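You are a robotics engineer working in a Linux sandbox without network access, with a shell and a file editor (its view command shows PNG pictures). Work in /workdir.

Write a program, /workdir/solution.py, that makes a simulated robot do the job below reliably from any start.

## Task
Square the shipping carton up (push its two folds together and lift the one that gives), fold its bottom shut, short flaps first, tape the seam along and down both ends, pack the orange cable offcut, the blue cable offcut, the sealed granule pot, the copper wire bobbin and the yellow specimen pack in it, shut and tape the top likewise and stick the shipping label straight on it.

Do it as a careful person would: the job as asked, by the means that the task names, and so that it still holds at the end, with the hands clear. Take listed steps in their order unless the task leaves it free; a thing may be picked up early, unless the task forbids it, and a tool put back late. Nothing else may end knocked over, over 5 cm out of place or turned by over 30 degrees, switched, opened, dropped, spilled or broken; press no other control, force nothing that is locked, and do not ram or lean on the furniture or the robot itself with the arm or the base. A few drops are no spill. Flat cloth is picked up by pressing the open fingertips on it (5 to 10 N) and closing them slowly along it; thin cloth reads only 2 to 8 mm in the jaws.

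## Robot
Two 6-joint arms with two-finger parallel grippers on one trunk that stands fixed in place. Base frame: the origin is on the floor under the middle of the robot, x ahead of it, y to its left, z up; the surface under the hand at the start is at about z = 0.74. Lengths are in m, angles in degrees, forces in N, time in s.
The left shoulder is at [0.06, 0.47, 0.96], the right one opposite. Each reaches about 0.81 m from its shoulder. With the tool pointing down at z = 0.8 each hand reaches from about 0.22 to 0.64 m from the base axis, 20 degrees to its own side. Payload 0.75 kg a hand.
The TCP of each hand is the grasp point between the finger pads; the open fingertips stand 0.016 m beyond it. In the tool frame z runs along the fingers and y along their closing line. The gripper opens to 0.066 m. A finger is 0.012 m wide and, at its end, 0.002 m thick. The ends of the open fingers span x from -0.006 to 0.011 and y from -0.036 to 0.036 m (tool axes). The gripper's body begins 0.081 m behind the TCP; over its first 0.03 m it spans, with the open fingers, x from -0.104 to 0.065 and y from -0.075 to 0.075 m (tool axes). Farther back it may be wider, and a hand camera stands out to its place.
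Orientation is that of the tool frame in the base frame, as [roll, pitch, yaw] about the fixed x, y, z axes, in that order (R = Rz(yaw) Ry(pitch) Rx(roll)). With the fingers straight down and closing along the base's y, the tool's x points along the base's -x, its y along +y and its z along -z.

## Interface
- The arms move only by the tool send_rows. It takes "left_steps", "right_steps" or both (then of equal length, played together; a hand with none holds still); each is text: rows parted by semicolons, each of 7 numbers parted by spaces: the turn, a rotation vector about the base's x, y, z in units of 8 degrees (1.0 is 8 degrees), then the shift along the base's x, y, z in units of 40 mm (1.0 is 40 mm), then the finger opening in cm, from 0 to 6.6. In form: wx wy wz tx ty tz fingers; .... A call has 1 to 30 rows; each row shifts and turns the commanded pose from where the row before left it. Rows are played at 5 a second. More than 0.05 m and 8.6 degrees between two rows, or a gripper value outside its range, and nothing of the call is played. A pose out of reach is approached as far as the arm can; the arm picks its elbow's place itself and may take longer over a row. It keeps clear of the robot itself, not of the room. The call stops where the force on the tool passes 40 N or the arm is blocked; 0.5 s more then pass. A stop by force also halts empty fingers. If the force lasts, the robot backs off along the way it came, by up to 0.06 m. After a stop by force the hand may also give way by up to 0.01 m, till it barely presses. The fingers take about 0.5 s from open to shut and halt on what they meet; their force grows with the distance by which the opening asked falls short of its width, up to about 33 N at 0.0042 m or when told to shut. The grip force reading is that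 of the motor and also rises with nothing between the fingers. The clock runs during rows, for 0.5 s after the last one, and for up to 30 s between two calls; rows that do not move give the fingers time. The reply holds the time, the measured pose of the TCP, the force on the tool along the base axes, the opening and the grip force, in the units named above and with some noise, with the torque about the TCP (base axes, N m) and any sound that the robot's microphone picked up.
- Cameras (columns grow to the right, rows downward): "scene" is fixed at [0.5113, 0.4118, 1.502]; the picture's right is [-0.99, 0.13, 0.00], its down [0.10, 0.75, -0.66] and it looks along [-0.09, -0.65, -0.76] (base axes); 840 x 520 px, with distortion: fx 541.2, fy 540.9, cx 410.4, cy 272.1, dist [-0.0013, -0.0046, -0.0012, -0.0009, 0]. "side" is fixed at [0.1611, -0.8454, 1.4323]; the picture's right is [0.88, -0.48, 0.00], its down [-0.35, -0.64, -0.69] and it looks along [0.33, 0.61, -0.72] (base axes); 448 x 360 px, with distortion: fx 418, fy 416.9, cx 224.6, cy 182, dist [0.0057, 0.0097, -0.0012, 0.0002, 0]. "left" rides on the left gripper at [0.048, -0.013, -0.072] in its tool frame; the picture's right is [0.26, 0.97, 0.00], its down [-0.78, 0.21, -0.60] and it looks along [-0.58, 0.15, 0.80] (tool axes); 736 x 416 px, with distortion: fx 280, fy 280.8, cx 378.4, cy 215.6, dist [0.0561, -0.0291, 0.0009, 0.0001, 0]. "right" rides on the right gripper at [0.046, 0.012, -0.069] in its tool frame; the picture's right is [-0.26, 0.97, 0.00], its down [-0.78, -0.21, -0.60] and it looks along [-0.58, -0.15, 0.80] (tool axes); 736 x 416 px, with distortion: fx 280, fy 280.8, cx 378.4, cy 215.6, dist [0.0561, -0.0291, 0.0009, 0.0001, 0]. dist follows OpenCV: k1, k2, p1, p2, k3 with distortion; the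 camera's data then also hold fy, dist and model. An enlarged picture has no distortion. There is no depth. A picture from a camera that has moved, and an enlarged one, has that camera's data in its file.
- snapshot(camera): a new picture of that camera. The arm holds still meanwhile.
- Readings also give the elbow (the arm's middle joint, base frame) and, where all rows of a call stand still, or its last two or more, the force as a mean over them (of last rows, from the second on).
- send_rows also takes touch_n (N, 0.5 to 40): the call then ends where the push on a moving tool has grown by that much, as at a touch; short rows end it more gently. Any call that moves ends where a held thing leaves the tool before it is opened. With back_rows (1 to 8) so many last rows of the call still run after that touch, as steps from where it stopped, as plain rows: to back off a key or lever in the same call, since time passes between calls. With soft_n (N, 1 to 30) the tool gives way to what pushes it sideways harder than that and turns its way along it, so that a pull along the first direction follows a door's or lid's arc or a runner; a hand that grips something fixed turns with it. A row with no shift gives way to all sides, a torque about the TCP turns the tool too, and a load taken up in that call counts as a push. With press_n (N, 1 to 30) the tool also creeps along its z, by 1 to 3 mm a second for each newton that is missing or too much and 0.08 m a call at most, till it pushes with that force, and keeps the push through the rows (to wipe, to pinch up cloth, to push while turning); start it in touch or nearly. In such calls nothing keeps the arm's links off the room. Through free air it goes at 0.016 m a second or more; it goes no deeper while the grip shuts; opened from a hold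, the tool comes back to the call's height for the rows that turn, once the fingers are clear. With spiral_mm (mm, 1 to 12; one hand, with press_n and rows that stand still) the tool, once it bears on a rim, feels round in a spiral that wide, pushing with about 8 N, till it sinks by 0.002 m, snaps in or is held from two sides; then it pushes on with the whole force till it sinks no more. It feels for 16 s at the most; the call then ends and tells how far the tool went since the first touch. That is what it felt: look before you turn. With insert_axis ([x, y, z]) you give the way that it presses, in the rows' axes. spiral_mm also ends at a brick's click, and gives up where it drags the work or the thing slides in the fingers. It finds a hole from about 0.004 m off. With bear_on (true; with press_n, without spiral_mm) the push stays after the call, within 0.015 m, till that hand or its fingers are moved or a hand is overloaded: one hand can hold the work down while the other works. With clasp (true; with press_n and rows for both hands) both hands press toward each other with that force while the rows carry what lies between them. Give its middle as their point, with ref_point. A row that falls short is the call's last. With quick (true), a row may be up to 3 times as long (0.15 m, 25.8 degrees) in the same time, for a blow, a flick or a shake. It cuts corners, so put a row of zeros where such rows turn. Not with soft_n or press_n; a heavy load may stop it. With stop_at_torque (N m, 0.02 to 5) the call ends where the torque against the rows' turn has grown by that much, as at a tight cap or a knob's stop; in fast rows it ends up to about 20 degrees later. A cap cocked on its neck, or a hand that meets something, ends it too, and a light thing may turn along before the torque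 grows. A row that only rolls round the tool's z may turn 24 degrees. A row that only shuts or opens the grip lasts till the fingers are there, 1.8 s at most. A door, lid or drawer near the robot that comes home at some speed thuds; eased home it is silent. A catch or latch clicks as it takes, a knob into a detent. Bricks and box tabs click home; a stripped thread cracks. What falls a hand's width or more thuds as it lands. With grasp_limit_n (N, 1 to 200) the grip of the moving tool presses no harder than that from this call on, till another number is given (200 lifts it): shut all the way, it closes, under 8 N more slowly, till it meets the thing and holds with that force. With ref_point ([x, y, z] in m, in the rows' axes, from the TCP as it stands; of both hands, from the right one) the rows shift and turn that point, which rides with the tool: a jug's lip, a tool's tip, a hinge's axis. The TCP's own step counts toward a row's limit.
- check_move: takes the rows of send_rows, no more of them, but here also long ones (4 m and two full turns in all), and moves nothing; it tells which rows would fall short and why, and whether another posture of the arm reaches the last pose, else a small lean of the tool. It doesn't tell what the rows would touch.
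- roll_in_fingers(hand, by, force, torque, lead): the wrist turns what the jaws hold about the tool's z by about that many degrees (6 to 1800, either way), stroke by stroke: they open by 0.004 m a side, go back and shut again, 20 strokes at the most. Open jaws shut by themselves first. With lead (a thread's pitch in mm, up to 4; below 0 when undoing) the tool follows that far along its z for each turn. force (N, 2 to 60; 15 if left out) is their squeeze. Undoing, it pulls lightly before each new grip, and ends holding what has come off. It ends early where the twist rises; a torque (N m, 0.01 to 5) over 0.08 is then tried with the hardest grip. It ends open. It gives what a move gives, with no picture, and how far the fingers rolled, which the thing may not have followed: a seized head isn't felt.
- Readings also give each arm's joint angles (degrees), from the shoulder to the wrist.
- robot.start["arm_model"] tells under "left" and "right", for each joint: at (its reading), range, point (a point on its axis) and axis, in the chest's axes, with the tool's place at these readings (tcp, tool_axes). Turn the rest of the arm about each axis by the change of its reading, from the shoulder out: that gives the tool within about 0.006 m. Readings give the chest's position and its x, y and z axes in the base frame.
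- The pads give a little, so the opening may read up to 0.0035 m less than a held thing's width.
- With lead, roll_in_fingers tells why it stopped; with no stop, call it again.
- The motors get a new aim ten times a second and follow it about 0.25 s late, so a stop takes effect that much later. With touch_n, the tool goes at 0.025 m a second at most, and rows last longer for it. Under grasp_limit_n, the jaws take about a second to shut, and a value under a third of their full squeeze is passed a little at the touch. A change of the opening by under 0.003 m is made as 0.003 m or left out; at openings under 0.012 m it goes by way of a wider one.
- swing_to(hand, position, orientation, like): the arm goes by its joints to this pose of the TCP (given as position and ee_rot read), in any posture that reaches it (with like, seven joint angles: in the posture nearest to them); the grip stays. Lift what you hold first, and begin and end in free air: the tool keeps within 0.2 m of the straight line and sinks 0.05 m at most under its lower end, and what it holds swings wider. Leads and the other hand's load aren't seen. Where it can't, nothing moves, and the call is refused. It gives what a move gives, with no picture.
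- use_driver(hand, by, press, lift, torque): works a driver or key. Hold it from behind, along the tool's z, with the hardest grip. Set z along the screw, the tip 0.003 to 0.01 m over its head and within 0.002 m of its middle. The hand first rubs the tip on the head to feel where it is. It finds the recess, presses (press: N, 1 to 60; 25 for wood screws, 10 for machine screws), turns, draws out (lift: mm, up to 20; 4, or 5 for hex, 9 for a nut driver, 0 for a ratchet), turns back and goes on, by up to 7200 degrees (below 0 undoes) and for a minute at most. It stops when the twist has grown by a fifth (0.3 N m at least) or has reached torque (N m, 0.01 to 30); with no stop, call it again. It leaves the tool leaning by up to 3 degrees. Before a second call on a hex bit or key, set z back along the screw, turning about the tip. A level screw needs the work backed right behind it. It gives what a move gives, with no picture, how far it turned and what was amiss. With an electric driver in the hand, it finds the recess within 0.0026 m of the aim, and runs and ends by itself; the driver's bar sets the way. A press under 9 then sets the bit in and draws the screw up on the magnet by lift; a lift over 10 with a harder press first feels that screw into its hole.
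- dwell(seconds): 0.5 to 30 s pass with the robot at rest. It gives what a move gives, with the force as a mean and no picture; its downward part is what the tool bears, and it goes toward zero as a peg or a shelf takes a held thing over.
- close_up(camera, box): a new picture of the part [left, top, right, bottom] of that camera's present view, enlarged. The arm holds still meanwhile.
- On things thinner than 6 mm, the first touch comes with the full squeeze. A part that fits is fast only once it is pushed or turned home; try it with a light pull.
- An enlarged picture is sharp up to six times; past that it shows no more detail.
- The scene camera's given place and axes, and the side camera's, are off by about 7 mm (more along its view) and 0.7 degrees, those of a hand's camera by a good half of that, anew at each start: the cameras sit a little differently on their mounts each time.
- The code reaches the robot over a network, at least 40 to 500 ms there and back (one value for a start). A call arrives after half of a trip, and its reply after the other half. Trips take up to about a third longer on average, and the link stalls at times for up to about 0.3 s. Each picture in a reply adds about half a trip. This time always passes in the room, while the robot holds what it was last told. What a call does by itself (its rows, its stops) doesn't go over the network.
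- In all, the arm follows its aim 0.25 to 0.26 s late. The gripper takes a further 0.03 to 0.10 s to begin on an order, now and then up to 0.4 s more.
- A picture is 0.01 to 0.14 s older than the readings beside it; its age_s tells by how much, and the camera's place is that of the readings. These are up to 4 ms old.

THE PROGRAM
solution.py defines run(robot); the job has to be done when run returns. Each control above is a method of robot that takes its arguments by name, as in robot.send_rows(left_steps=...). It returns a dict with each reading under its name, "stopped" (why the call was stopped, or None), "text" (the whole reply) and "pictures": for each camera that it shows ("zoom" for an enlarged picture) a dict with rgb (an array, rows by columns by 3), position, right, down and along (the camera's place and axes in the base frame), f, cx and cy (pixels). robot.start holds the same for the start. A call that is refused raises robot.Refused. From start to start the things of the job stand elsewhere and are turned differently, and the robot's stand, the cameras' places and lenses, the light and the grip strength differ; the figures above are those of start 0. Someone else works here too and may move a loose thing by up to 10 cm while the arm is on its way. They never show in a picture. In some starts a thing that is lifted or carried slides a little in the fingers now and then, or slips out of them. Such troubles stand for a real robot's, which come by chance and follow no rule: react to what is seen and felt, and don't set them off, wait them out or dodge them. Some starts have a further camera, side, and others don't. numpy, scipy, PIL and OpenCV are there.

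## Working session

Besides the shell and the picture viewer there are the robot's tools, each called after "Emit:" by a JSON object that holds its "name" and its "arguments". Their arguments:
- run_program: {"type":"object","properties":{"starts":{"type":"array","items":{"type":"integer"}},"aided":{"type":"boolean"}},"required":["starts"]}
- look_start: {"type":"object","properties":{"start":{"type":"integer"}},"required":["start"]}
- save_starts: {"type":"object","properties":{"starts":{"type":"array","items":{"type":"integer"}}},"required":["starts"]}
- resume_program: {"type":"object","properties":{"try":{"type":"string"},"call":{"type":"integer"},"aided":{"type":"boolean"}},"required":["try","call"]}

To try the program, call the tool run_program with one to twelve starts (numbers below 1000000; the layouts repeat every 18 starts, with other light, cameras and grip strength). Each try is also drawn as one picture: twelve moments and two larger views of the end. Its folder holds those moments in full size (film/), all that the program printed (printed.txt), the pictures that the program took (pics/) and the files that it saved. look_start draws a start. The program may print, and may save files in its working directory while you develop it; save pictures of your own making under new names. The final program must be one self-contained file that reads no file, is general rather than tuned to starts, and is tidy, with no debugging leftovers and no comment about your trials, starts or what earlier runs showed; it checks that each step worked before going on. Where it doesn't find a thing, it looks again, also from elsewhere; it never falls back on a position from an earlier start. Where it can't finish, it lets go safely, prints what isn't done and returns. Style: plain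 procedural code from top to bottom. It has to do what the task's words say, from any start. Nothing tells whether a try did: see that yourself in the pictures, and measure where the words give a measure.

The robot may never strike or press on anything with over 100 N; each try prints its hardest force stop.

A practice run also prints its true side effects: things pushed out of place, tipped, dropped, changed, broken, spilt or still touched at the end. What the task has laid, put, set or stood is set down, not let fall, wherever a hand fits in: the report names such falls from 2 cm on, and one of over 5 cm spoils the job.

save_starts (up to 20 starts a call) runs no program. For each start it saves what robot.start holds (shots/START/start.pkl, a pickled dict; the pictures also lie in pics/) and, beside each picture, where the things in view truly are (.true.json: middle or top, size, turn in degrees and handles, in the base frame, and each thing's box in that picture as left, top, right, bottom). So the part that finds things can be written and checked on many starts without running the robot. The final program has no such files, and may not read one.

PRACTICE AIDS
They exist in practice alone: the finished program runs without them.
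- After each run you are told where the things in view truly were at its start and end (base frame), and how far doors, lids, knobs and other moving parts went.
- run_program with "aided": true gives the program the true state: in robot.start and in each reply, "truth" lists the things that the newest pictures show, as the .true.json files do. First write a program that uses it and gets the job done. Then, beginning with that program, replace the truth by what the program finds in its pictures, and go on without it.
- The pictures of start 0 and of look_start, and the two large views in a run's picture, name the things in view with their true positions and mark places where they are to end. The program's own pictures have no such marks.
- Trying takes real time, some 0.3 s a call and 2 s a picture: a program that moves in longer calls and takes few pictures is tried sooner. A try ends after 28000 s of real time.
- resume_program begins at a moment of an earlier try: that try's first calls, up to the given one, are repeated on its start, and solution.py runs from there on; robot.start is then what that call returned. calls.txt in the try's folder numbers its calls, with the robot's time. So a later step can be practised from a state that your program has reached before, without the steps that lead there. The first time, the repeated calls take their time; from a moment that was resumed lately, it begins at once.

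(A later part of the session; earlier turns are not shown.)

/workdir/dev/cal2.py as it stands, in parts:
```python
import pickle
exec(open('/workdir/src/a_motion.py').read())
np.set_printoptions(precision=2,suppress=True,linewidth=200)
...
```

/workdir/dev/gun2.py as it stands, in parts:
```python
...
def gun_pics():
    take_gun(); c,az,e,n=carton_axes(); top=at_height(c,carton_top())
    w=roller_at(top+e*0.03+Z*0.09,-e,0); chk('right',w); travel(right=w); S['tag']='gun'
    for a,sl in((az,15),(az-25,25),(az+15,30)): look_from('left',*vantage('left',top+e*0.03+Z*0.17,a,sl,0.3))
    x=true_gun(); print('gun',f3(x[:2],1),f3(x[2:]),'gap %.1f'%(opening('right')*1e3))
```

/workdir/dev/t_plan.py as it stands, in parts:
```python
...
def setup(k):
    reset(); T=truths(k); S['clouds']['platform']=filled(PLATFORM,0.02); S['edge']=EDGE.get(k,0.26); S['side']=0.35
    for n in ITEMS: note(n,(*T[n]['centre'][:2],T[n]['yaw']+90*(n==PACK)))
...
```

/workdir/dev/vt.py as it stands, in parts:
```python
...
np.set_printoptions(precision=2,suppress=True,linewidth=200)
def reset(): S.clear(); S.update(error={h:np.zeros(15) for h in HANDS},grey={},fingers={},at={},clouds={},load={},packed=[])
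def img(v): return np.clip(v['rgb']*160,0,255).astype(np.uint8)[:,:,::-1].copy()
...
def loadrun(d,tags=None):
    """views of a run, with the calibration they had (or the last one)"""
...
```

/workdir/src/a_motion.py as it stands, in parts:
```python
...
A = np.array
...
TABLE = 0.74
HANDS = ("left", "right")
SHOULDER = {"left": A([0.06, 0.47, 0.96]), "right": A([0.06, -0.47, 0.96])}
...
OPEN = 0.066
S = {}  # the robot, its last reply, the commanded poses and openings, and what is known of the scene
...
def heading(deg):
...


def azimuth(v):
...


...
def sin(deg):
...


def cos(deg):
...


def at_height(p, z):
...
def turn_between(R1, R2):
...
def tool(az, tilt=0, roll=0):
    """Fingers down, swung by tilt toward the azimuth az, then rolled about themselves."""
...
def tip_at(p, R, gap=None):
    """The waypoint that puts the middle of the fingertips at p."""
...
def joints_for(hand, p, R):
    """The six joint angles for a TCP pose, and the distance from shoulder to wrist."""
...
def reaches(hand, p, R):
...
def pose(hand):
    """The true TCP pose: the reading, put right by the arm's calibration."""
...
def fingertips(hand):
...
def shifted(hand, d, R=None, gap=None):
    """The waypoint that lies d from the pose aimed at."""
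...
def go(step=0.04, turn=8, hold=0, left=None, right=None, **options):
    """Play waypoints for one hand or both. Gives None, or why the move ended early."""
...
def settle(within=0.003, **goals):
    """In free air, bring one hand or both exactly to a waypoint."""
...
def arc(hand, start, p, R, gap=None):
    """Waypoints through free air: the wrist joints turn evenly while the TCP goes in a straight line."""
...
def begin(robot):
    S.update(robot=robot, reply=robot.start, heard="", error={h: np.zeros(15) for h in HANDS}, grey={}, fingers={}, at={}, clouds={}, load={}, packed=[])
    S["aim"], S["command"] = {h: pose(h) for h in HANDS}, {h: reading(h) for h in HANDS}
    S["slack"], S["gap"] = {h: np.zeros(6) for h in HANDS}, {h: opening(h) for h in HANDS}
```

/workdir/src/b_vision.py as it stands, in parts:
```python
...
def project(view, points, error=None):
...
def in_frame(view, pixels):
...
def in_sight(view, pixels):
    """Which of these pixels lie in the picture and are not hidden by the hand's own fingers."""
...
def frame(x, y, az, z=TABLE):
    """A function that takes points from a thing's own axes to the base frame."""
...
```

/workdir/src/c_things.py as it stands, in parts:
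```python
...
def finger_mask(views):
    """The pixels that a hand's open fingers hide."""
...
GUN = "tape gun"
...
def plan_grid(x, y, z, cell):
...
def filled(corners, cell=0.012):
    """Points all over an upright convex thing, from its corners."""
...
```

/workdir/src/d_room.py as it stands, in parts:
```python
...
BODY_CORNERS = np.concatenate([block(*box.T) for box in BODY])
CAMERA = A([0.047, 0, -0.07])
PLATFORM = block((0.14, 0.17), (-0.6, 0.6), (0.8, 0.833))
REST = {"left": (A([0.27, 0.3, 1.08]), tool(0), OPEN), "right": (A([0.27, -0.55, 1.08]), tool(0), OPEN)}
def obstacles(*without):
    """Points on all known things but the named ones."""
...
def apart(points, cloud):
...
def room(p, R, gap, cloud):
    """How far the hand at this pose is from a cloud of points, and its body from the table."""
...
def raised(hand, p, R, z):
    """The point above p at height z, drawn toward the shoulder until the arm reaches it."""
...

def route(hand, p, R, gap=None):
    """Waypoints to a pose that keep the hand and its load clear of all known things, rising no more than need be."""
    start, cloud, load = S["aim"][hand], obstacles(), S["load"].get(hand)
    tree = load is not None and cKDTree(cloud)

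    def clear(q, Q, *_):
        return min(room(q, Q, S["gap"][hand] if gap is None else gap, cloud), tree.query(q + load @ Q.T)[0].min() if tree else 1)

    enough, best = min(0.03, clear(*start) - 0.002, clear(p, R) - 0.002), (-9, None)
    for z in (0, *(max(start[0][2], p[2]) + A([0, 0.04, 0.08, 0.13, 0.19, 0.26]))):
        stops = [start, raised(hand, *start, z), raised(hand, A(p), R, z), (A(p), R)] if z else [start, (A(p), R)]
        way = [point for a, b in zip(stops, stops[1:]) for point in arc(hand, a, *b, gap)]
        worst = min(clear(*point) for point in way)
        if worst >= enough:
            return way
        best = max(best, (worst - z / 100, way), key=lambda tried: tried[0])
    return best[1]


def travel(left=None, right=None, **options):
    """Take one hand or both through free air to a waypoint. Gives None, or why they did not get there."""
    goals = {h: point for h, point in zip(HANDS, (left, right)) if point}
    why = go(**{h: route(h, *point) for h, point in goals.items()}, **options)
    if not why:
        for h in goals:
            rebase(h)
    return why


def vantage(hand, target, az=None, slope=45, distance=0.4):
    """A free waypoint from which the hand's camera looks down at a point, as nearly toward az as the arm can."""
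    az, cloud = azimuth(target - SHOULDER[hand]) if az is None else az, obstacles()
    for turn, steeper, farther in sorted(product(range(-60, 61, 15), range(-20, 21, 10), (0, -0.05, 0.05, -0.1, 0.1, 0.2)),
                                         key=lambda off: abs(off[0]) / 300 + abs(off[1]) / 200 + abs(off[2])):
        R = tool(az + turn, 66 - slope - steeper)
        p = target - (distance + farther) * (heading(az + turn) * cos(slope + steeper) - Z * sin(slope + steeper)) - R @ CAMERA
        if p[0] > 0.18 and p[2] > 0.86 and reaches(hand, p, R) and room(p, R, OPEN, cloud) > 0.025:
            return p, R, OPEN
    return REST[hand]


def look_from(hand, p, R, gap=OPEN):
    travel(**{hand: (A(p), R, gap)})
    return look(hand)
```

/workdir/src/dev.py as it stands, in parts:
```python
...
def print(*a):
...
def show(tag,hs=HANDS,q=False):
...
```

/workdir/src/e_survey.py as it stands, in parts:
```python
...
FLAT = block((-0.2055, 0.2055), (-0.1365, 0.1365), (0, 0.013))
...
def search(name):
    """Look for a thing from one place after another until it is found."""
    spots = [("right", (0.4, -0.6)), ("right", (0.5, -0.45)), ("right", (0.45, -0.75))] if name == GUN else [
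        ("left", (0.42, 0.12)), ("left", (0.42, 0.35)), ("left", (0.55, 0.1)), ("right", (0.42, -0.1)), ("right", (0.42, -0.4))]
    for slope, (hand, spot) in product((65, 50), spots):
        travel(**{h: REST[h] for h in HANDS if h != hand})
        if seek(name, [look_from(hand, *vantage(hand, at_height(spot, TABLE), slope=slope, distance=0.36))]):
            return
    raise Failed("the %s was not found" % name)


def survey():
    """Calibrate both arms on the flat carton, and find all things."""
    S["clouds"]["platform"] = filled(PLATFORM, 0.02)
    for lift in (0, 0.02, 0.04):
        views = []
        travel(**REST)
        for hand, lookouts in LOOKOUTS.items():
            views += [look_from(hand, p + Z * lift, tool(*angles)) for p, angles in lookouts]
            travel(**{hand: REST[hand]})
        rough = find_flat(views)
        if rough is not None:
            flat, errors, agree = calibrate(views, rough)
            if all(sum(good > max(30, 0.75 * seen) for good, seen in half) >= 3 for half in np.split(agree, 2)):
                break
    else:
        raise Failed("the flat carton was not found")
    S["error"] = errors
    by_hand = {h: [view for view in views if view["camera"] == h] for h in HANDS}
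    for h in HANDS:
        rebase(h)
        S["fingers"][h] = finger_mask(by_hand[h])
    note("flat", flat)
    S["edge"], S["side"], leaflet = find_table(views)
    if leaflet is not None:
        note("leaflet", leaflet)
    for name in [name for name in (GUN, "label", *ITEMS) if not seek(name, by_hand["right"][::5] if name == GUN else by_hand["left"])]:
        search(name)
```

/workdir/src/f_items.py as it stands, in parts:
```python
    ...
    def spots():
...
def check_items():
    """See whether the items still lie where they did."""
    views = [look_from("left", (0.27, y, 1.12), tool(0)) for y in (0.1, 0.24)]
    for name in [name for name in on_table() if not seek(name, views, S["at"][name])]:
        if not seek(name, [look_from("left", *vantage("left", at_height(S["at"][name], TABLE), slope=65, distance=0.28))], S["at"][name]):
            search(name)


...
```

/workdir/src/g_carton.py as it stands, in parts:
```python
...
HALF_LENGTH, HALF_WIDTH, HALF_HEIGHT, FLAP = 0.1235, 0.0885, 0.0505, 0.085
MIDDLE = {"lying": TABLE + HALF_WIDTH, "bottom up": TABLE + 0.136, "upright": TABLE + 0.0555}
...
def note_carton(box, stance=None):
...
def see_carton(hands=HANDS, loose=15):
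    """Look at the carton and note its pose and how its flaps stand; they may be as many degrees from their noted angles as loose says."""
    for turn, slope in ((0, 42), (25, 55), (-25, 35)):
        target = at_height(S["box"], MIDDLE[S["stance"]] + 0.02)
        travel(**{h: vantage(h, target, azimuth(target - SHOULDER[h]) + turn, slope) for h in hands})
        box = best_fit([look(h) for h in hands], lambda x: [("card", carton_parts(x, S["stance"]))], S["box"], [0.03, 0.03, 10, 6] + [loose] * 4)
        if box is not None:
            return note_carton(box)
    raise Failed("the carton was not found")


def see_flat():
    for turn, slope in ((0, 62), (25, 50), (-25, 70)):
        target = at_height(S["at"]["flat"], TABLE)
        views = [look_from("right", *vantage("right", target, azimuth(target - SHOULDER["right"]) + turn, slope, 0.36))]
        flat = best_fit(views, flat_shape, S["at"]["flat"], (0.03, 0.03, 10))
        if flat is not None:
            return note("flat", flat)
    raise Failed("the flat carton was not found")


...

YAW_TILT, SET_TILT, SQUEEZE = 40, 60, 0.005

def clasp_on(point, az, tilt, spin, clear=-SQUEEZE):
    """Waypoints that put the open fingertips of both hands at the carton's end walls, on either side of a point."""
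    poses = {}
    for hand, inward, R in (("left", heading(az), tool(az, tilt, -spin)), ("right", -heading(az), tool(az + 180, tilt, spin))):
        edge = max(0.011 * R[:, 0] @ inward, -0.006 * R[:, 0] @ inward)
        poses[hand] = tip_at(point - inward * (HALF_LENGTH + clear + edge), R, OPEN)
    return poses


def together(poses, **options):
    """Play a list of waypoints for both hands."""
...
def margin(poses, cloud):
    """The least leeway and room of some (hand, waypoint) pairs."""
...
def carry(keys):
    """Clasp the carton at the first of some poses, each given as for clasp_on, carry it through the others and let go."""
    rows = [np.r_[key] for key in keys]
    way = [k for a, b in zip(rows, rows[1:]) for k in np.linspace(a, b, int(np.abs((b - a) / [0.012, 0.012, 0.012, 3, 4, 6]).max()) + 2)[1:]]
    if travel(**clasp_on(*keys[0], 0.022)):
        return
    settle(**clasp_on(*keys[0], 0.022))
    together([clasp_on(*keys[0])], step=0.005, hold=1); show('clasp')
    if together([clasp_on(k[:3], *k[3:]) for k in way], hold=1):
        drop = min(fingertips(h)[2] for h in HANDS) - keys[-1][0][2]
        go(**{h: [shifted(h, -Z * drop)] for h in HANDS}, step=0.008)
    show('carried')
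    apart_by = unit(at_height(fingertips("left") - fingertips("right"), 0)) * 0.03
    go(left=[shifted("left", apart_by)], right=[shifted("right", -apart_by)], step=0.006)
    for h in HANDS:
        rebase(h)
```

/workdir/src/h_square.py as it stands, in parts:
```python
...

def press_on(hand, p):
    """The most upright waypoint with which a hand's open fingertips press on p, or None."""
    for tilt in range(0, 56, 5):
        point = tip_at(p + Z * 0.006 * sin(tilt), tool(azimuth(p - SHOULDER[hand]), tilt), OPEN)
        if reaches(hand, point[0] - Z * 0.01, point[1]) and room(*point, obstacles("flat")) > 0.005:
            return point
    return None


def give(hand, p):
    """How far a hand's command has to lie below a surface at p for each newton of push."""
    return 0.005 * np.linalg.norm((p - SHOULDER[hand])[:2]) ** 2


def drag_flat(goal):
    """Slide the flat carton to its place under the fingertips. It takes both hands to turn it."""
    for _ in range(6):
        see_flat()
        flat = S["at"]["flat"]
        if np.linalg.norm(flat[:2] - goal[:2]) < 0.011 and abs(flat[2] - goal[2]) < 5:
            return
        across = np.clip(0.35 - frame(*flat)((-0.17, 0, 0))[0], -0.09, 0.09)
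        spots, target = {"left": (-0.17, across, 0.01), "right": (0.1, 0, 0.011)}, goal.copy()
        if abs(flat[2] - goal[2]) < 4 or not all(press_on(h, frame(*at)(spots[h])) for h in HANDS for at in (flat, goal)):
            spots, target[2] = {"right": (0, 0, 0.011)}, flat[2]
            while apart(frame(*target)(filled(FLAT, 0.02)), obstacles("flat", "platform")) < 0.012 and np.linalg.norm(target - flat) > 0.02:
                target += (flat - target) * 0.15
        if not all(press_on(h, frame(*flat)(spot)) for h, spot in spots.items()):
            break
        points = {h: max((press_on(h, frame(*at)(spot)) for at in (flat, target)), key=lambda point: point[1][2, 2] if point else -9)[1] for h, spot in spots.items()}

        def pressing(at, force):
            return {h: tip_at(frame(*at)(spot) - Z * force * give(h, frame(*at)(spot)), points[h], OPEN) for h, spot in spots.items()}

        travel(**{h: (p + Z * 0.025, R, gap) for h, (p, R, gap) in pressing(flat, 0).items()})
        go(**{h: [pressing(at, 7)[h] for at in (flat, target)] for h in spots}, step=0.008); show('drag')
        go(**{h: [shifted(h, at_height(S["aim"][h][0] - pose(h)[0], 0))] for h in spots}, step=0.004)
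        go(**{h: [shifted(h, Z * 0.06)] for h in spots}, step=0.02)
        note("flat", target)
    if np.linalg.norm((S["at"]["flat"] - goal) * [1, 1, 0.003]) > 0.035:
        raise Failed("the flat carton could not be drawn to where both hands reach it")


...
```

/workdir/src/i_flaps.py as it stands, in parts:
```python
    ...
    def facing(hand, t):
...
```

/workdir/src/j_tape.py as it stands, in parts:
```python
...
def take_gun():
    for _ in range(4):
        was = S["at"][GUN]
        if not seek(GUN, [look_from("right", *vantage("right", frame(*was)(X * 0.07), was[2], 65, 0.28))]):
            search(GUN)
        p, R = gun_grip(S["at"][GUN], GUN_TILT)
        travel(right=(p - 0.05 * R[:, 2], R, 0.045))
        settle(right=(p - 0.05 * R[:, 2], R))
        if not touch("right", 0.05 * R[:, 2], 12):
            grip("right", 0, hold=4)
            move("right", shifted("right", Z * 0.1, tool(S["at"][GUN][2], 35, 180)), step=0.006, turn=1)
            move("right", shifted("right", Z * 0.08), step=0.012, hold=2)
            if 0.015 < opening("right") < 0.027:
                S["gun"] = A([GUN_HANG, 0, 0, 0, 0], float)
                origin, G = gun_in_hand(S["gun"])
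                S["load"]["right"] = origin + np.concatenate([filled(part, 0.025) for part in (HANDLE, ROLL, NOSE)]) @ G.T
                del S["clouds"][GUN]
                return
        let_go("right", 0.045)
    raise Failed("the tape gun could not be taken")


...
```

View /tmp/m.png

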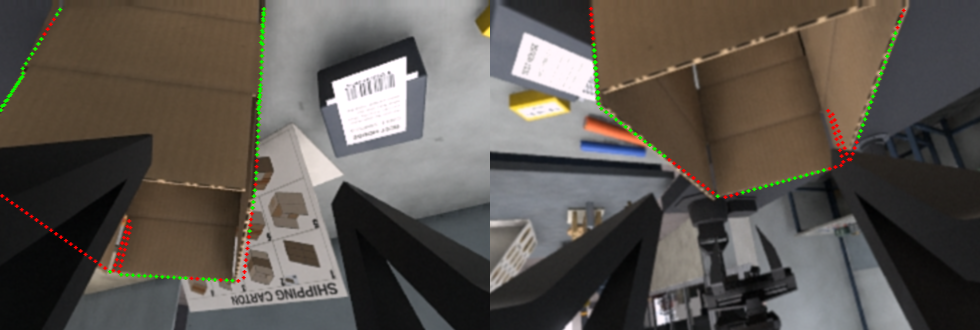

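```bash
cd /workdir && python3 - <<'EOF'
s=open('src/d_room.py').read()
a=s.index('def route('); b=s.index('def travel(')
s=s[:a]+'''def route(hand, p, R, gap=None):
    """Waypoints to a pose that keep the hand and its load clear of all known things, with no more of a detour than need be."""
    ends, cloud, load = [S["aim"][hand], (A(p), R)], obstacles(), S["load"].get(hand)
    tree = load is not None and cKDTree(cloud)

    def clear(q, Q):
        return min(room(q, Q, S["gap"][hand] if gap is None else gap, cloud), tree.query(q + load @ Q.T)[0].min() if tree else 1)

    def spare(q, Q, _):
        """Near its ends a way may pass as closely as they lie."""
        return clear(q, Q) - min(0.025, *(close + 0.2 * np.linalg.norm(np.r_[q - e, turn_between(Q, E) / 500]) for (e, E), close in zip(ends, at_ends)))

    at_ends, best = [clear(*end) - 0.003 for end in ends], (-9, None)
    for rise, back in [(None, 0), *product((0, 0.04, 0.08, 0.13, 0.19, 0.26), (0, 0.07))]:
        backed = [(e - back * E[:, 2] * reaches(hand, e - back * E[:, 2], E), E) for e, E in ends]
        stops = ends if rise is None else [ends[0], backed[0], *(raised(hand, *end, max(e[2] for e, _ in ends) + rise) for end in backed), backed[1], ends[1]]
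        way = [point for a, b in zip(stops, stops[1:]) if a[1] is not b[1] or b is ends[1] or np.any(a[0] != b[0]) for point in arc(hand, a, *b, gap)]
        worst = min(spare(*point) for point in way)
        if worst >= 0:
            return way
        best = max(best, (worst - len(way) / 20000, way), key=lambda tried: tried[0])
    return best[1]


'''+s[b:]
a=s.index('def vantage('); b=s.index('def look_from')
s=s[:a]+'''def vantage(hand, points, az=None, slope=55):
    """A free waypoint from which the hand's camera has these points in sight, looking about toward az and down by slope."""
    points = points[::len(points) // 60 + 1]
    target, eye, cloud, ways = (points.min(0) + points.max(0)) / 2, S["eye"][hand], obstacles(), []
    az = azimuth(target - SHOULDER[hand]) if az is None else az
    for turn, steeper, aside in product(range(-45, 46, 15), (-20, -10, 0, 10, 20), (2, 10, 18)):
        R, sight = tool(az + turn, 54 - slope - steeper + aside), heading(az + turn) * cos(slope + steeper) - Z * sin(slope + steeper)
        for distance in (0.22, 0.28, 0.34, 0.4, 0.46, 0.52, 0.58):
            view = dict(eye, given=(target - distance * sight, R @ eye["given"][1]))
            pixels = project(view, points)[None]
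            worth = 2 * in_frame(view, pixels).mean() + in_sight(view, pixels).mean() - abs(turn) / 300 - abs(steeper) / 200 - 0.6 * distance
            ways.append((worth, view["given"][0] - R @ eye["given"][0], R))
    for _, p, R in sorted(ways, key=lambda way: -way[0]):
        if p[0] > 0.2 and p[2] > 0.86 and reaches(hand, p, R) and room(p, R, OPEN, cloud) > 0.03:
            return p, R, OPEN
    return REST[hand]


def around(place, size):
    """Points on the table around a place."""
    return plan_grid(place[0] + A([-size, size]), place[1] + A([-size, size]), TABLE + 0.02, size / 3).reshape(-1, 3)


'''+s[b:]
s=s.replace("CAMERA = A([0.047, 0, -0.07])\n","")
open('src/d_room.py','w').write(s)

s=open('src/e_survey.py').read()
s=s.replace("vantage(hand, at_height(spot, TABLE), slope=slope, distance=0.36)","vantage(hand, around(spot, 0.15), slope=slope)")
s=s.replace('''        S["fingers"][h] = finger_mask(by_hand[h])
''','''        view = by_hand[h][0]
        (p, R), (place, axes) = view["read"], view["given"]
        S["eye"][h] = dict(camera=h, K=view["K"], size=view["size"], open=True, read=None, given=((place - p) @ R, R.T @ axes))
        S["fingers"][h] = finger_mask(by_hand[h])
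''')
open('src/e_survey.py','w').write(s)
s=open('src/a_motion.py').read().replace('fingers={}, at','fingers={}, eye={}, at'); open('src/a_motion.py','w').write(s)
s=open('src/f_items.py').read().replace('vantage("left", at_height(S["at"][name], TABLE), slope=65, distance=0.28)','vantage("left", around(S["at"][name], 0.1), slope=65)'); open('src/f_items.py','w').write(s)
s=open('src/j_tape.py').read().replace('vantage("right", frame(*was)(X * 0.07), was[2], 65, 0.28)','vantage("right", S["clouds"][GUN], was[2], 70)'); open('src/j_tape.py','w').write(s)
s=open('dev/gun2.py').read().replace("vantage('left',top+e*0.03+Z*0.17,a,sl,0.3)","vantage('left',pose('right')[0]+S['load']['right']@pose('right')[1].T,a,sl)"); open('dev/gun2.py','w').write(s)

s=open('src/g_carton.py').read()
s=s.replace('''    for turn, slope in ((0, 42), (25, 55), (-25, 35)):
        target = at_height(S["box"], MIDDLE[S["stance"]] + 0.02)
        travel(**{h: vantage(h, target, azimuth(target - SHOULDER[h]) + turn, slope) for h in hands})
''','''    for turn, slope in ((0, 50), (25, 60), (-25, 40)):
        travel(**{h: vantage(h, S["clouds"]["carton"], {"left": -75, "right": 80}[h] + turn, slope) for h in hands})
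''')
s=s.replace('''        target = at_height(S["at"]["flat"], TABLE)
        views = [look_from("right", *vantage("right", target, azimuth(target - SHOULDER["right"]) + turn, slope, 0.36))]
''','''        views = [look_from("right", *vantage("right", S["clouds"]["flat"], 20 + turn, slope))]
''')
s=s.replace('''        edge = max(0.011 * R[:, 0] @ inward, -0.006 * R[:, 0] @ inward)
        poses[hand] = tip_at(point - inward * (HALF_LENGTH + clear + edge), R, OPEN)''','''        poses[hand] = tip_at(point - inward * (HALF_LENGTH + clear + 0.006 * abs(R[:, 0] @ inward)), R, OPEN)''')
a=s.index('    rows = [np.r_[key]'); b=s.index('    apart_by')
s=s[:a]+'''    if travel(**clasp_on(*keys[0], 0.022)):
        return
    settle(**clasp_on(*keys[0], 0.022))
    squeeze = SQUEEZE
    together([clasp_on(*keys[0])], step=0.005, hold=1)
    for first, last in zip(keys, keys[1:]):
        lag = sum(sign * (S["aim"][h][0] - pose(h)[0]) @ heading(first[1]) for h, sign in zip(HANDS, (1, -1)))
        squeeze = np.clip(squeeze + (LAG - lag) / 2, 0.002, 0.012); print('  lag %.1f F'%(lag*1e3),*[int(A(S['reply'][h+'_contact_force'])@heading(first[1])) for h in HANDS])
        a, b = np.r_[first], np.r_[last]
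        way = np.linspace(a, b, int(np.abs((b - a) / [0.012, 0.012, 0.012, 3, 4, 6]).max()) + 2)
        if together([clasp_on(k[:3], *k[3:], -squeeze) for k in way]):
            drop = min(fingertips(h)[2] for h in HANDS) - keys[-1][0][2]
            go(**{h: [shifted(h, -Z * drop)] for h in HANDS}, step=0.008)
            break
'''+s[b:]
s=s.replace('YAW_TILT, SET_TILT, SQUEEZE = 40, 60, 0.005','YAW_TILT, SET_TILT = 40, 60\nSQUEEZE, LAG = 0.005, 0.008  # how far into its wall each hand is sent at first; how far the two together are to stay behind that')
open('src/g_carton.py','w').write(s)

s=open('src/h_square.py').read()
a=s.index('def press_on'); b=s.index('def give')
s=s[:a]+'''def press_on(hand, *points):
    """The most upright orientation in which a hand's open fingertips can press on all these points, or None."""
    cloud = obstacles("flat")
    for tilt, turn in product(range(0, 56, 5), (0, -15, -30, 15)):
        R = tool(azimuth(points[0] - SHOULDER[hand]) + turn, tilt)
        if margin([(hand, tip_at(p, R, OPEN)) for p in points], cloud) > 0.012:
            return R
    return None


'''+s[b:]
a=s.index('        if abs(flat[2] - goal[2]) < 4 or not'); b=s.index('        travel(**{h: (p + Z * 0.025')
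s=s[:a]+'''        facing = {h: press_on(h, frame(*flat)(spot), frame(*goal)(spot)) for h, spot in spots.items()}
        if facing["left"] is None or facing["right"] is None:
            spots, target[2] = {"right": (0, 0, 0.011)}, flat[2]
            target[1] += 0.03 * (abs(flat[2] - goal[2]) >= 5)
            while apart(frame(*target)(filled(FLAT, 0.02)), obstacles("flat", "platform")) < 0.012 and np.linalg.norm(target - flat) > 0.02:
                target += (flat - target) * 0.15
            facing["right"] = press_on("right", *(frame(*at)(spots["right"]) for at in (flat, target)))
        if facing["right"] is None:
            break

        def pressing(at, force):
            return {h: tip_at(frame(*at)(spot) - Z * force * give(h, frame(*at)(spot)), facing[h], OPEN) for h, spot in spots.items()}

'''+s[b:]
s=s.replace("step=0.008); show('drag')","step=0.008); show('drag',list(spots))")
s=s.replace("abs(flat[2] - goal[2]) < 5:\n            return","abs(flat[2] - goal[2]) < 6:\n            return").replace("(abs(flat[2] - goal[2]) >= 5)","(abs(flat[2] - goal[2]) >= 6)")
open('src/h_square.py','w').write(s)
EOF
sed -i 's/fingers={},at/fingers={},eye={},at/' dev/vt.py
cat > /tmp/v.py <<'EOF'
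NOPLAN=1; exec(open('/workdir/dev/t_plan.py').read())
V=loadrun('049_start31',['survey']); F=dict(S['fingers']); setup(13); S['fingers']=F
for h in HANDS:
    view=[v for v in V if v['camera']==h][0]; (p,R),(place,axes)=view['read'],view['given']
    S['eye'][h]=dict(camera=h,K=view['K'],size=view['size'],open=True,read=None,given=((place-p)@R,R.T@axes))
for box,st in(((0.35,-0.17,-47,0,0,0,0,0),'bottom up'),((0.385,-0.17,-47,0,90,90,53,53),'upright'),((0.33,-0.2,-90,0,0,0,0,0),'lying')):
    note_carton(box,st)
    for h,az in(('left',-75),('right',80)):
        t=time.time(); p,R,_=vantage(h,S['clouds']['carton'],az,50); e=S['eye'][h]; v=dict(e,given=(p+R@e['given'][0],R@e['given'][1])); px=project(v,S['clouds']['carton'])[None]
        print(st,h,p,'az %d tilt %d'%(azimuth(-R[:,0]),np.degrees(np.arcsin(-R[2,0]))),'%.2f %.2f'%(in_frame(v,px).mean(),in_sight(v,px).mean()),joints_for(h,p,R)[0].round(),'%.1fs'%(time.time()-t))
for flat in((0.355,-0.307,-122),(0.324,-0.36,-84)):
    ps=[frame(*f)((-0.17,np.clip(0.35-frame(*flat)((-0.17,0,0))[0],-0.09,0.09),0.01)) for f in(flat,(0.33,flat[1],-90))]; S['clouds'].pop('carton',0); print(press_on('left',*ps) is not None)
EOF
python3 /tmp/v.py
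```

```text
bottom up left [0.3  0.1  1.12] az -75 tilt 24 1.00 0.92 [-53.   1.  80.  -9.  76.  23.] 0.0s
bottom up right [ 0.33 -0.43  1.22] az 80 tilt 21 0.99 0.95 [ -8. -12.  74.  24. 115. -77.] 0.0s
upright left [ 0.32 -0.03  1.02] az -59 tilt 13 1.00 0.96 [-63.  35.  46.   1.  85.  -3.] 0.0s
upright right [ 0.37 -0.36  1.08] az 80 tilt 21 0.98 0.96 [  7. -12. 102.  21.  84. -74.] 0.0s
lying left [ 0.3  -0.01  1.08] az -75 tilt 13 0.98 0.87 [-63.  29.  47.  -3.  91.  12.] 0.0s
lying right [ 0.31 -0.39  1.08] az 80 tilt 13 0.99 0.88 [  7. -21. 109.  13.  88. -73.] 0.0s
False
False
```

```bash
cd /workdir; cat b.sh; wc -l src/*.py dev/*.py; cat src/a_motion.py
```

```text
#!/bin/bash
# build an experiment: b.sh files...
cd /workdir; cat src/[a-z]_*.py src/dev.py "$@" > solution.py; python3 -m py_compile solution.py
   255 src/a_motion.py
   180 src/b_vision.py
   216 src/c_things.py
    98 src/d_room.py
   102 src/dev.py
    77 src/e_survey.py
   157 src/f_items.py
   115 src/g_carton.py
   157 src/h_square.py
    46 src/i_flaps.py
    55 src/j_tape.py
   217 dev/a_motion_v1.py
    46 dev/cal1.py
    29 dev/cal2.py
    28 dev/cal3.py
   130 dev/core0.py
    34 dev/design.py
    25 dev/e1.py
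    23 dev/e10.py
    25 dev/e11.py
    15 dev/e12.py
    13 dev/e13.py
    21 dev/e14.py
    23 dev/e15.py
    18 dev/e16.py
    14 dev/e17.py
    21 dev/e18.py
    17 dev/e19.py
    16 dev/e2.py
    13 dev/e20.py
    16 dev/e21.py
    12 dev/e22.py
    21 dev/e23.py
    17 dev/e24.py
    26 dev/e25.py
    10 dev/e26.py
    10 dev/e27.py
    16 dev/e28.py
    11 dev/e29.py
    20 dev/e3.py
     8 dev/e30.py
    10 dev/e31.py
    12 dev/e32.py
    21 dev/e33.py
    24 dev/e34.py
    18 dev/e4.py
    19 dev/e5.py
    18 dev/e6.py
    20 dev/e7.py
    16 dev/e8.py
    10 dev/e9.py
     9 dev/fl0.py
    26 dev/gun0.py
    23 dev/gun1.py
    12 dev/gun2.py
    31 dev/kin.py
    21 dev/layouts.py
     4 dev/s1.py
    12 dev/t_bob.py
    17 dev/t_box.py
    16 dev/t_find.py
    14 dev/t_lay.py
    15 dev/t_plan.py
    10 dev/t_tag.py
    11 dev/tr.py
    36 dev/vt.py
    14 dev/w0.py
    10 dev/x_hand.py
  2802 total
import re
from itertools import islice, product

import cv2
import numpy as np
from scipy.spatial import cKDTree
from scipy.spatial.transform import Rotation

A = np.array
X, Y, Z = np.eye(3)
DOWN = np.diag([-1.0, 1.0, -1.0])
TABLE = 0.74
HANDS = ("left", "right")
SHOULDER = {"left": A([0.06, 0.47, 0.96]), "right": A([0.06, -0.47, 0.96])}
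UPPER_ARM, UPPER_ARM_OFFSET, FOREARM, WRIST = 0.3058, 11.22, 0.300, 0.1997
FOLDED, STRETCH = 0.16, 0.598
FRICTION_BAND = A([0.22, 0.82, 0.48, 0.26, 0.28, 0.26])
TIP = 0.016
OPEN = 0.066

S = {}  # the robot, its last reply, the commanded poses and openings, and what is known of the scene


class Failed(Exception):
    """A step could not be done."""


# ---------------------------------------------------------------- geometry

def unit(v):
    return A(v, float) / np.linalg.norm(v)


def rot(axis, deg):
    return Rotation.from_rotvec(unit(axis) * np.radians(deg)).as_matrix()


def turned(degs):
    return Rotation.from_rotvec(np.radians(degs)).as_matrix()


def heading(deg):
    return rot(Z, deg)[:, 0]


def azimuth(v):
    return np.degrees(np.arctan2(v[1], v[0]))


def wrap(deg, period=360):
    return (deg + period / 2) % period - period / 2


def sin(deg):
    return np.sin(np.radians(deg))


def cos(deg):
    return np.cos(np.radians(deg))


def at_height(p, z):
    return A([p[0], p[1], z])


def turn_between(R1, R2):
    return np.degrees(Rotation.from_matrix(R2 @ R1.T).as_rotvec())


def tool(az, tilt=0, roll=0):
    """Fingers down, swung by tilt toward the azimuth az, then rolled about themselves."""
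    return rot(Z, az) @ rot(Y, -tilt) @ DOWN @ rot(Z, roll)


def tip_at(p, R, gap=None):
    """The waypoint that puts the middle of the fingertips at p."""
    return A(p, float) - TIP * R[:, 2], R, gap


def joints_for(hand, p, R):
    """The six joint angles for a TCP pose, and the distance from shoulder to wrist."""
    d = A(p) - WRIST * R[:, 2] - SHOULDER[hand]
    span = np.linalg.norm(d)
    s = min(span, UPPER_ARM + FOREARM - 1e-6)
    rise = np.degrees(np.arctan2(d[2], np.hypot(d[0], d[1])))
    up = rise + np.degrees(np.arccos(np.clip((UPPER_ARM ** 2 + s * s - FOREARM ** 2) / (2 * UPPER_ARM * s), -1, 1)))
    pitch = -np.degrees(np.arctan2(s * sin(rise) - UPPER_ARM * sin(up), s * cos(rise) - UPPER_ARM * cos(up)))
    q1, q2 = azimuth(d), 90 - up - UPPER_ARM_OFFSET
    wrist = (rot(Z, q1) @ rot(Y, pitch)).T @ R @ tool(0, 90).T
    return A([q1, q2, pitch - q2 + 90, *Rotation.from_matrix(wrist).as_euler("XYX", degrees=True)]), span


def pose_for(hand, q):
    """The TCP pose at six joint angles."""
    fore = rot(Z, q[0]) @ rot(Y, q[1] + q[2] - 90)
    R = fore @ Rotation.from_euler("XYX", q[3:], degrees=True).as_matrix() @ tool(0, 90)
    upper = rot(Z, q[0]) @ rot(Y, q[1] + UPPER_ARM_OFFSET) @ Z
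    return SHOULDER[hand] + UPPER_ARM * upper + FOREARM * fore[:, 0] + WRIST * R[:, 2], R


def leeway(hand, p, R):
    """How far a pose lies within the arm's range; a degree of a joint counts as 2 mm."""
    q, span = joints_for(hand, p, R)
    return min(STRETCH - span, span - FOLDED, min(70 - q[1], 172 - abs(q[3]), q[4] - 4, 126 - q[4], 172 - abs(q[5])) / 500)


def reaches(hand, p, R):
    return leeway(hand, p, R) > 0.015


# ---------------------------------------------------------------- motion

def bent(hand, p, R, joints, shift):
    """A TCP pose after each joint has turned on a little and the arm's foot has shifted."""
    q = joints_for(hand, p, R)[0]
    (p0, R0), (p1, R1) = pose_for(hand, q), pose_for(hand, q + joints)
    return p + p1 - p0 + shift, R1 @ R0.T @ R


def reading(hand):
    reply = S["reply"]
    return A(reply[hand + "_position"]), Rotation.from_euler("xyz", reply[hand + "_ee_rot"], degrees=True).as_matrix()


def pose(hand):
    """The true TCP pose: the reading, put right by the arm's calibration."""
    return bent(hand, *reading(hand), S["error"][hand][:6], S["error"][hand][6:9])


def fingertips(hand):
    p, R = pose(hand)
    return p + TIP * R[:, 2]


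def opening(hand):
    return S["reply"][hand + "_finger_gap"]


def shifted(hand, d, R=None, gap=None):
    """The waypoint that lies d from the pose aimed at."""
    return S["aim"][hand][0] + A(d, float), R, gap


def lead(hand, before, p, R, slack):
    """The command that brings the tool to (p, R): friction keeps each joint behind its command, so it is led by that much."""
    q = joints_for(hand, p, R)[0]
    band = FRICTION_BAND * [1, np.linalg.norm((p - WRIST * R[:, 2] - SHOULDER[hand])[:2]) / 0.35, 1, 1, 1, 1]
    slack = np.clip(slack + 8 * wrap(q - joints_for(hand, *before)[0]), -band, band)
    return bent(hand, p, R, slack - S["error"][hand][:6], -S["error"][hand][6:9]), slack


def rebase(hand):
    """In free air the tool is where it reads: go on from there."""
    S["aim"][hand] = pose(hand)
    S["command"][hand] = lead(hand, pose(hand), *pose(hand), S["slack"][hand])[0]


def in_steps(ways, step, turn, hold):
    """Cut waypoints (position, orientation, opening; None keeps one) into steps of one row each."""
    steps = {h: [(*S["aim"][h], S["gap"][h])] for h in ways}
    for i in range(max(map(len, ways.values()))):
        legs = {}
        for h, way in ways.items():
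            now, point = steps[h][-1], [*way[min(i, len(way) - 1)], None, None]
            p, R, gap = [now[k] if point[k] is None else point[k] for k in range(3)]
            legs[h] = now, A(p) - now[0], turn_between(now[1], R), gap
        n = max(1, *(int(np.ceil(max(np.linalg.norm(d) / step, np.linalg.norm(w) / turn) - 1e-6)) for _, d, w, _ in legs.values()))
        for h, (now, d, w, gap) in legs.items():
            steps[h] += [(now[0] + d * k / n, turned(w * k / n) @ now[1], gap) for k in range(1, n + 1)]
    return {h: way[1:] + way[-1:] * hold for h, way in steps.items()}


def rows_for(hand, steps):
    """The rows for these steps, and the aim, command, slack and opening after each."""
    aim, command, slack = S["aim"][hand], S["command"][hand], S["slack"][hand]
    rows, states = [], []
    for p, R, gap in steps:
        wanted, slack = lead(hand, aim, p, R, slack)
        d, w = wanted[0] - command[0], turn_between(command[1], wanted[1])
        d, w = d / max(1, np.linalg.norm(d) / 0.049), w / max(1, np.linalg.norm(w) / 8.5)
        aim, command = (p, R), (command[0] + d, turned(w) @ command[1])
        rows.append(A([*(w / 8), *(d / 0.04), min(6.6, gap * 100)]))
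        states.append((aim, command, slack, gap))
    return rows, states


def go(step=0.04, turn=8, hold=0, left=None, right=None, **options):
    """Play waypoints for one hand or both. Gives None, or why the move ended early."""
    steps = in_steps({h: way for h, way in zip(HANDS, (left, right)) if way}, step, turn, hold)
    for first in range(0, len(next(iter(steps.values()))), 30):
        plan = {h: rows_for(h, steps[h][first:first + 30]) for h in steps}
        text = {h + "_steps": ";".join(" ".join("%.5f" % v for v in row) for row in plan[h][0]) for h in plan}
        reply = S["reply"] = S["robot"].send_rows(**text, **options)
        S["heard"] += " ".join(re.findall(r"heard: (.*)", reply["text"]))
        short = re.search(r"(left|right) hand out of reach[^\n]*", reply["text"])
        why = reply["stopped"] or (short and short.group(0))
        row = why and re.search(r"row (\d+)", why)
        for h, (rows, states) in plan.items():
            last = min(int(row.group(1)), len(rows)) - 1 if row else -1
            aim, command, slack, S["gap"][h] = states[last]
            if why and "row's line" in why:
                way = rows[last][3:6] / max(1e-9, np.linalg.norm(rows[last][3:6]))
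                aim, command = [(p + way * ((now(h)[0] - p) @ way), R) for (p, R), now in ((aim, pose), (command, reading))]
            elif reply["stopped"] or (short and short.group(1) == h):
                aim, command, slack = pose(h), reading(h), np.zeros(6)
            S["aim"][h], S["command"][h], S["slack"][h] = aim, command, slack
        if why:
            return why
    return None


def move(hand, *way, **options):
    return go(**{hand: list(way)}, **options)


def grip(hand, gap, hold=3, **options):
    return move(hand, (None, None, gap), hold=hold, **options)


def wait(seconds):
    S["reply"] = S["robot"].dwell(seconds=seconds)


def touch(hand, d, force=8):
    """Move by d until the fingers meet something; true if they did. The joints' friction is taken up first, lest it pass for a touch."""
    end = shifted(hand, d)
    return bool(move(hand, shifted(hand, unit(d) * 0.006), step=0.003) or move(hand, end, step=0.004, touch_n=force))


def settle(within=0.003, **goals):
    """In free air, bring one hand or both exactly to a waypoint."""
    for _ in range(3):
        for h in goals:
            rebase(h)
        off = {h: [goal] for h, goal in goals.items() if np.linalg.norm(goal[0] - pose(h)[0]) > within
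               or (len(goal) > 1 and np.linalg.norm(turn_between(pose(h)[1], goal[1])) > 1.5)}
        if not off or go(step=0.01, turn=3, **off):
            return


def arc(hand, start, p, R, gap=None):
    """Waypoints through free air: the wrist joints turn evenly while the TCP goes in a straight line."""
    q0, q1 = joints_for(hand, *start[:2])[0], joints_for(hand, p, R)[0]
    way = []
    for k in np.linspace(0, 1, int(max(np.abs(q1 - q0).max() / 8, np.linalg.norm(p - start[0]) / 0.04)) + 2)[1:]:
        by_joints, facing = pose_for(hand, q0 + (q1 - q0) * k)
        straight = start[0] + (A(p) - start[0]) * k
        way.append((straight if joints_for(hand, straight, facing)[1] < STRETCH else by_joints, facing, gap))
    return way


def begin(robot):
    S.update(robot=robot, reply=robot.start, heard="", error={h: np.zeros(15) for h in HANDS}, grey={}, fingers={}, eye={}, at={}, clouds={}, load={}, packed=[])
    S["aim"], S["command"] = {h: pose(h) for h in HANDS}, {h: reading(h) for h in HANDS}
    S["slack"], S["gap"] = {h: np.zeros(6) for h in HANDS}, {h: opening(h) for h in HANDS}
```

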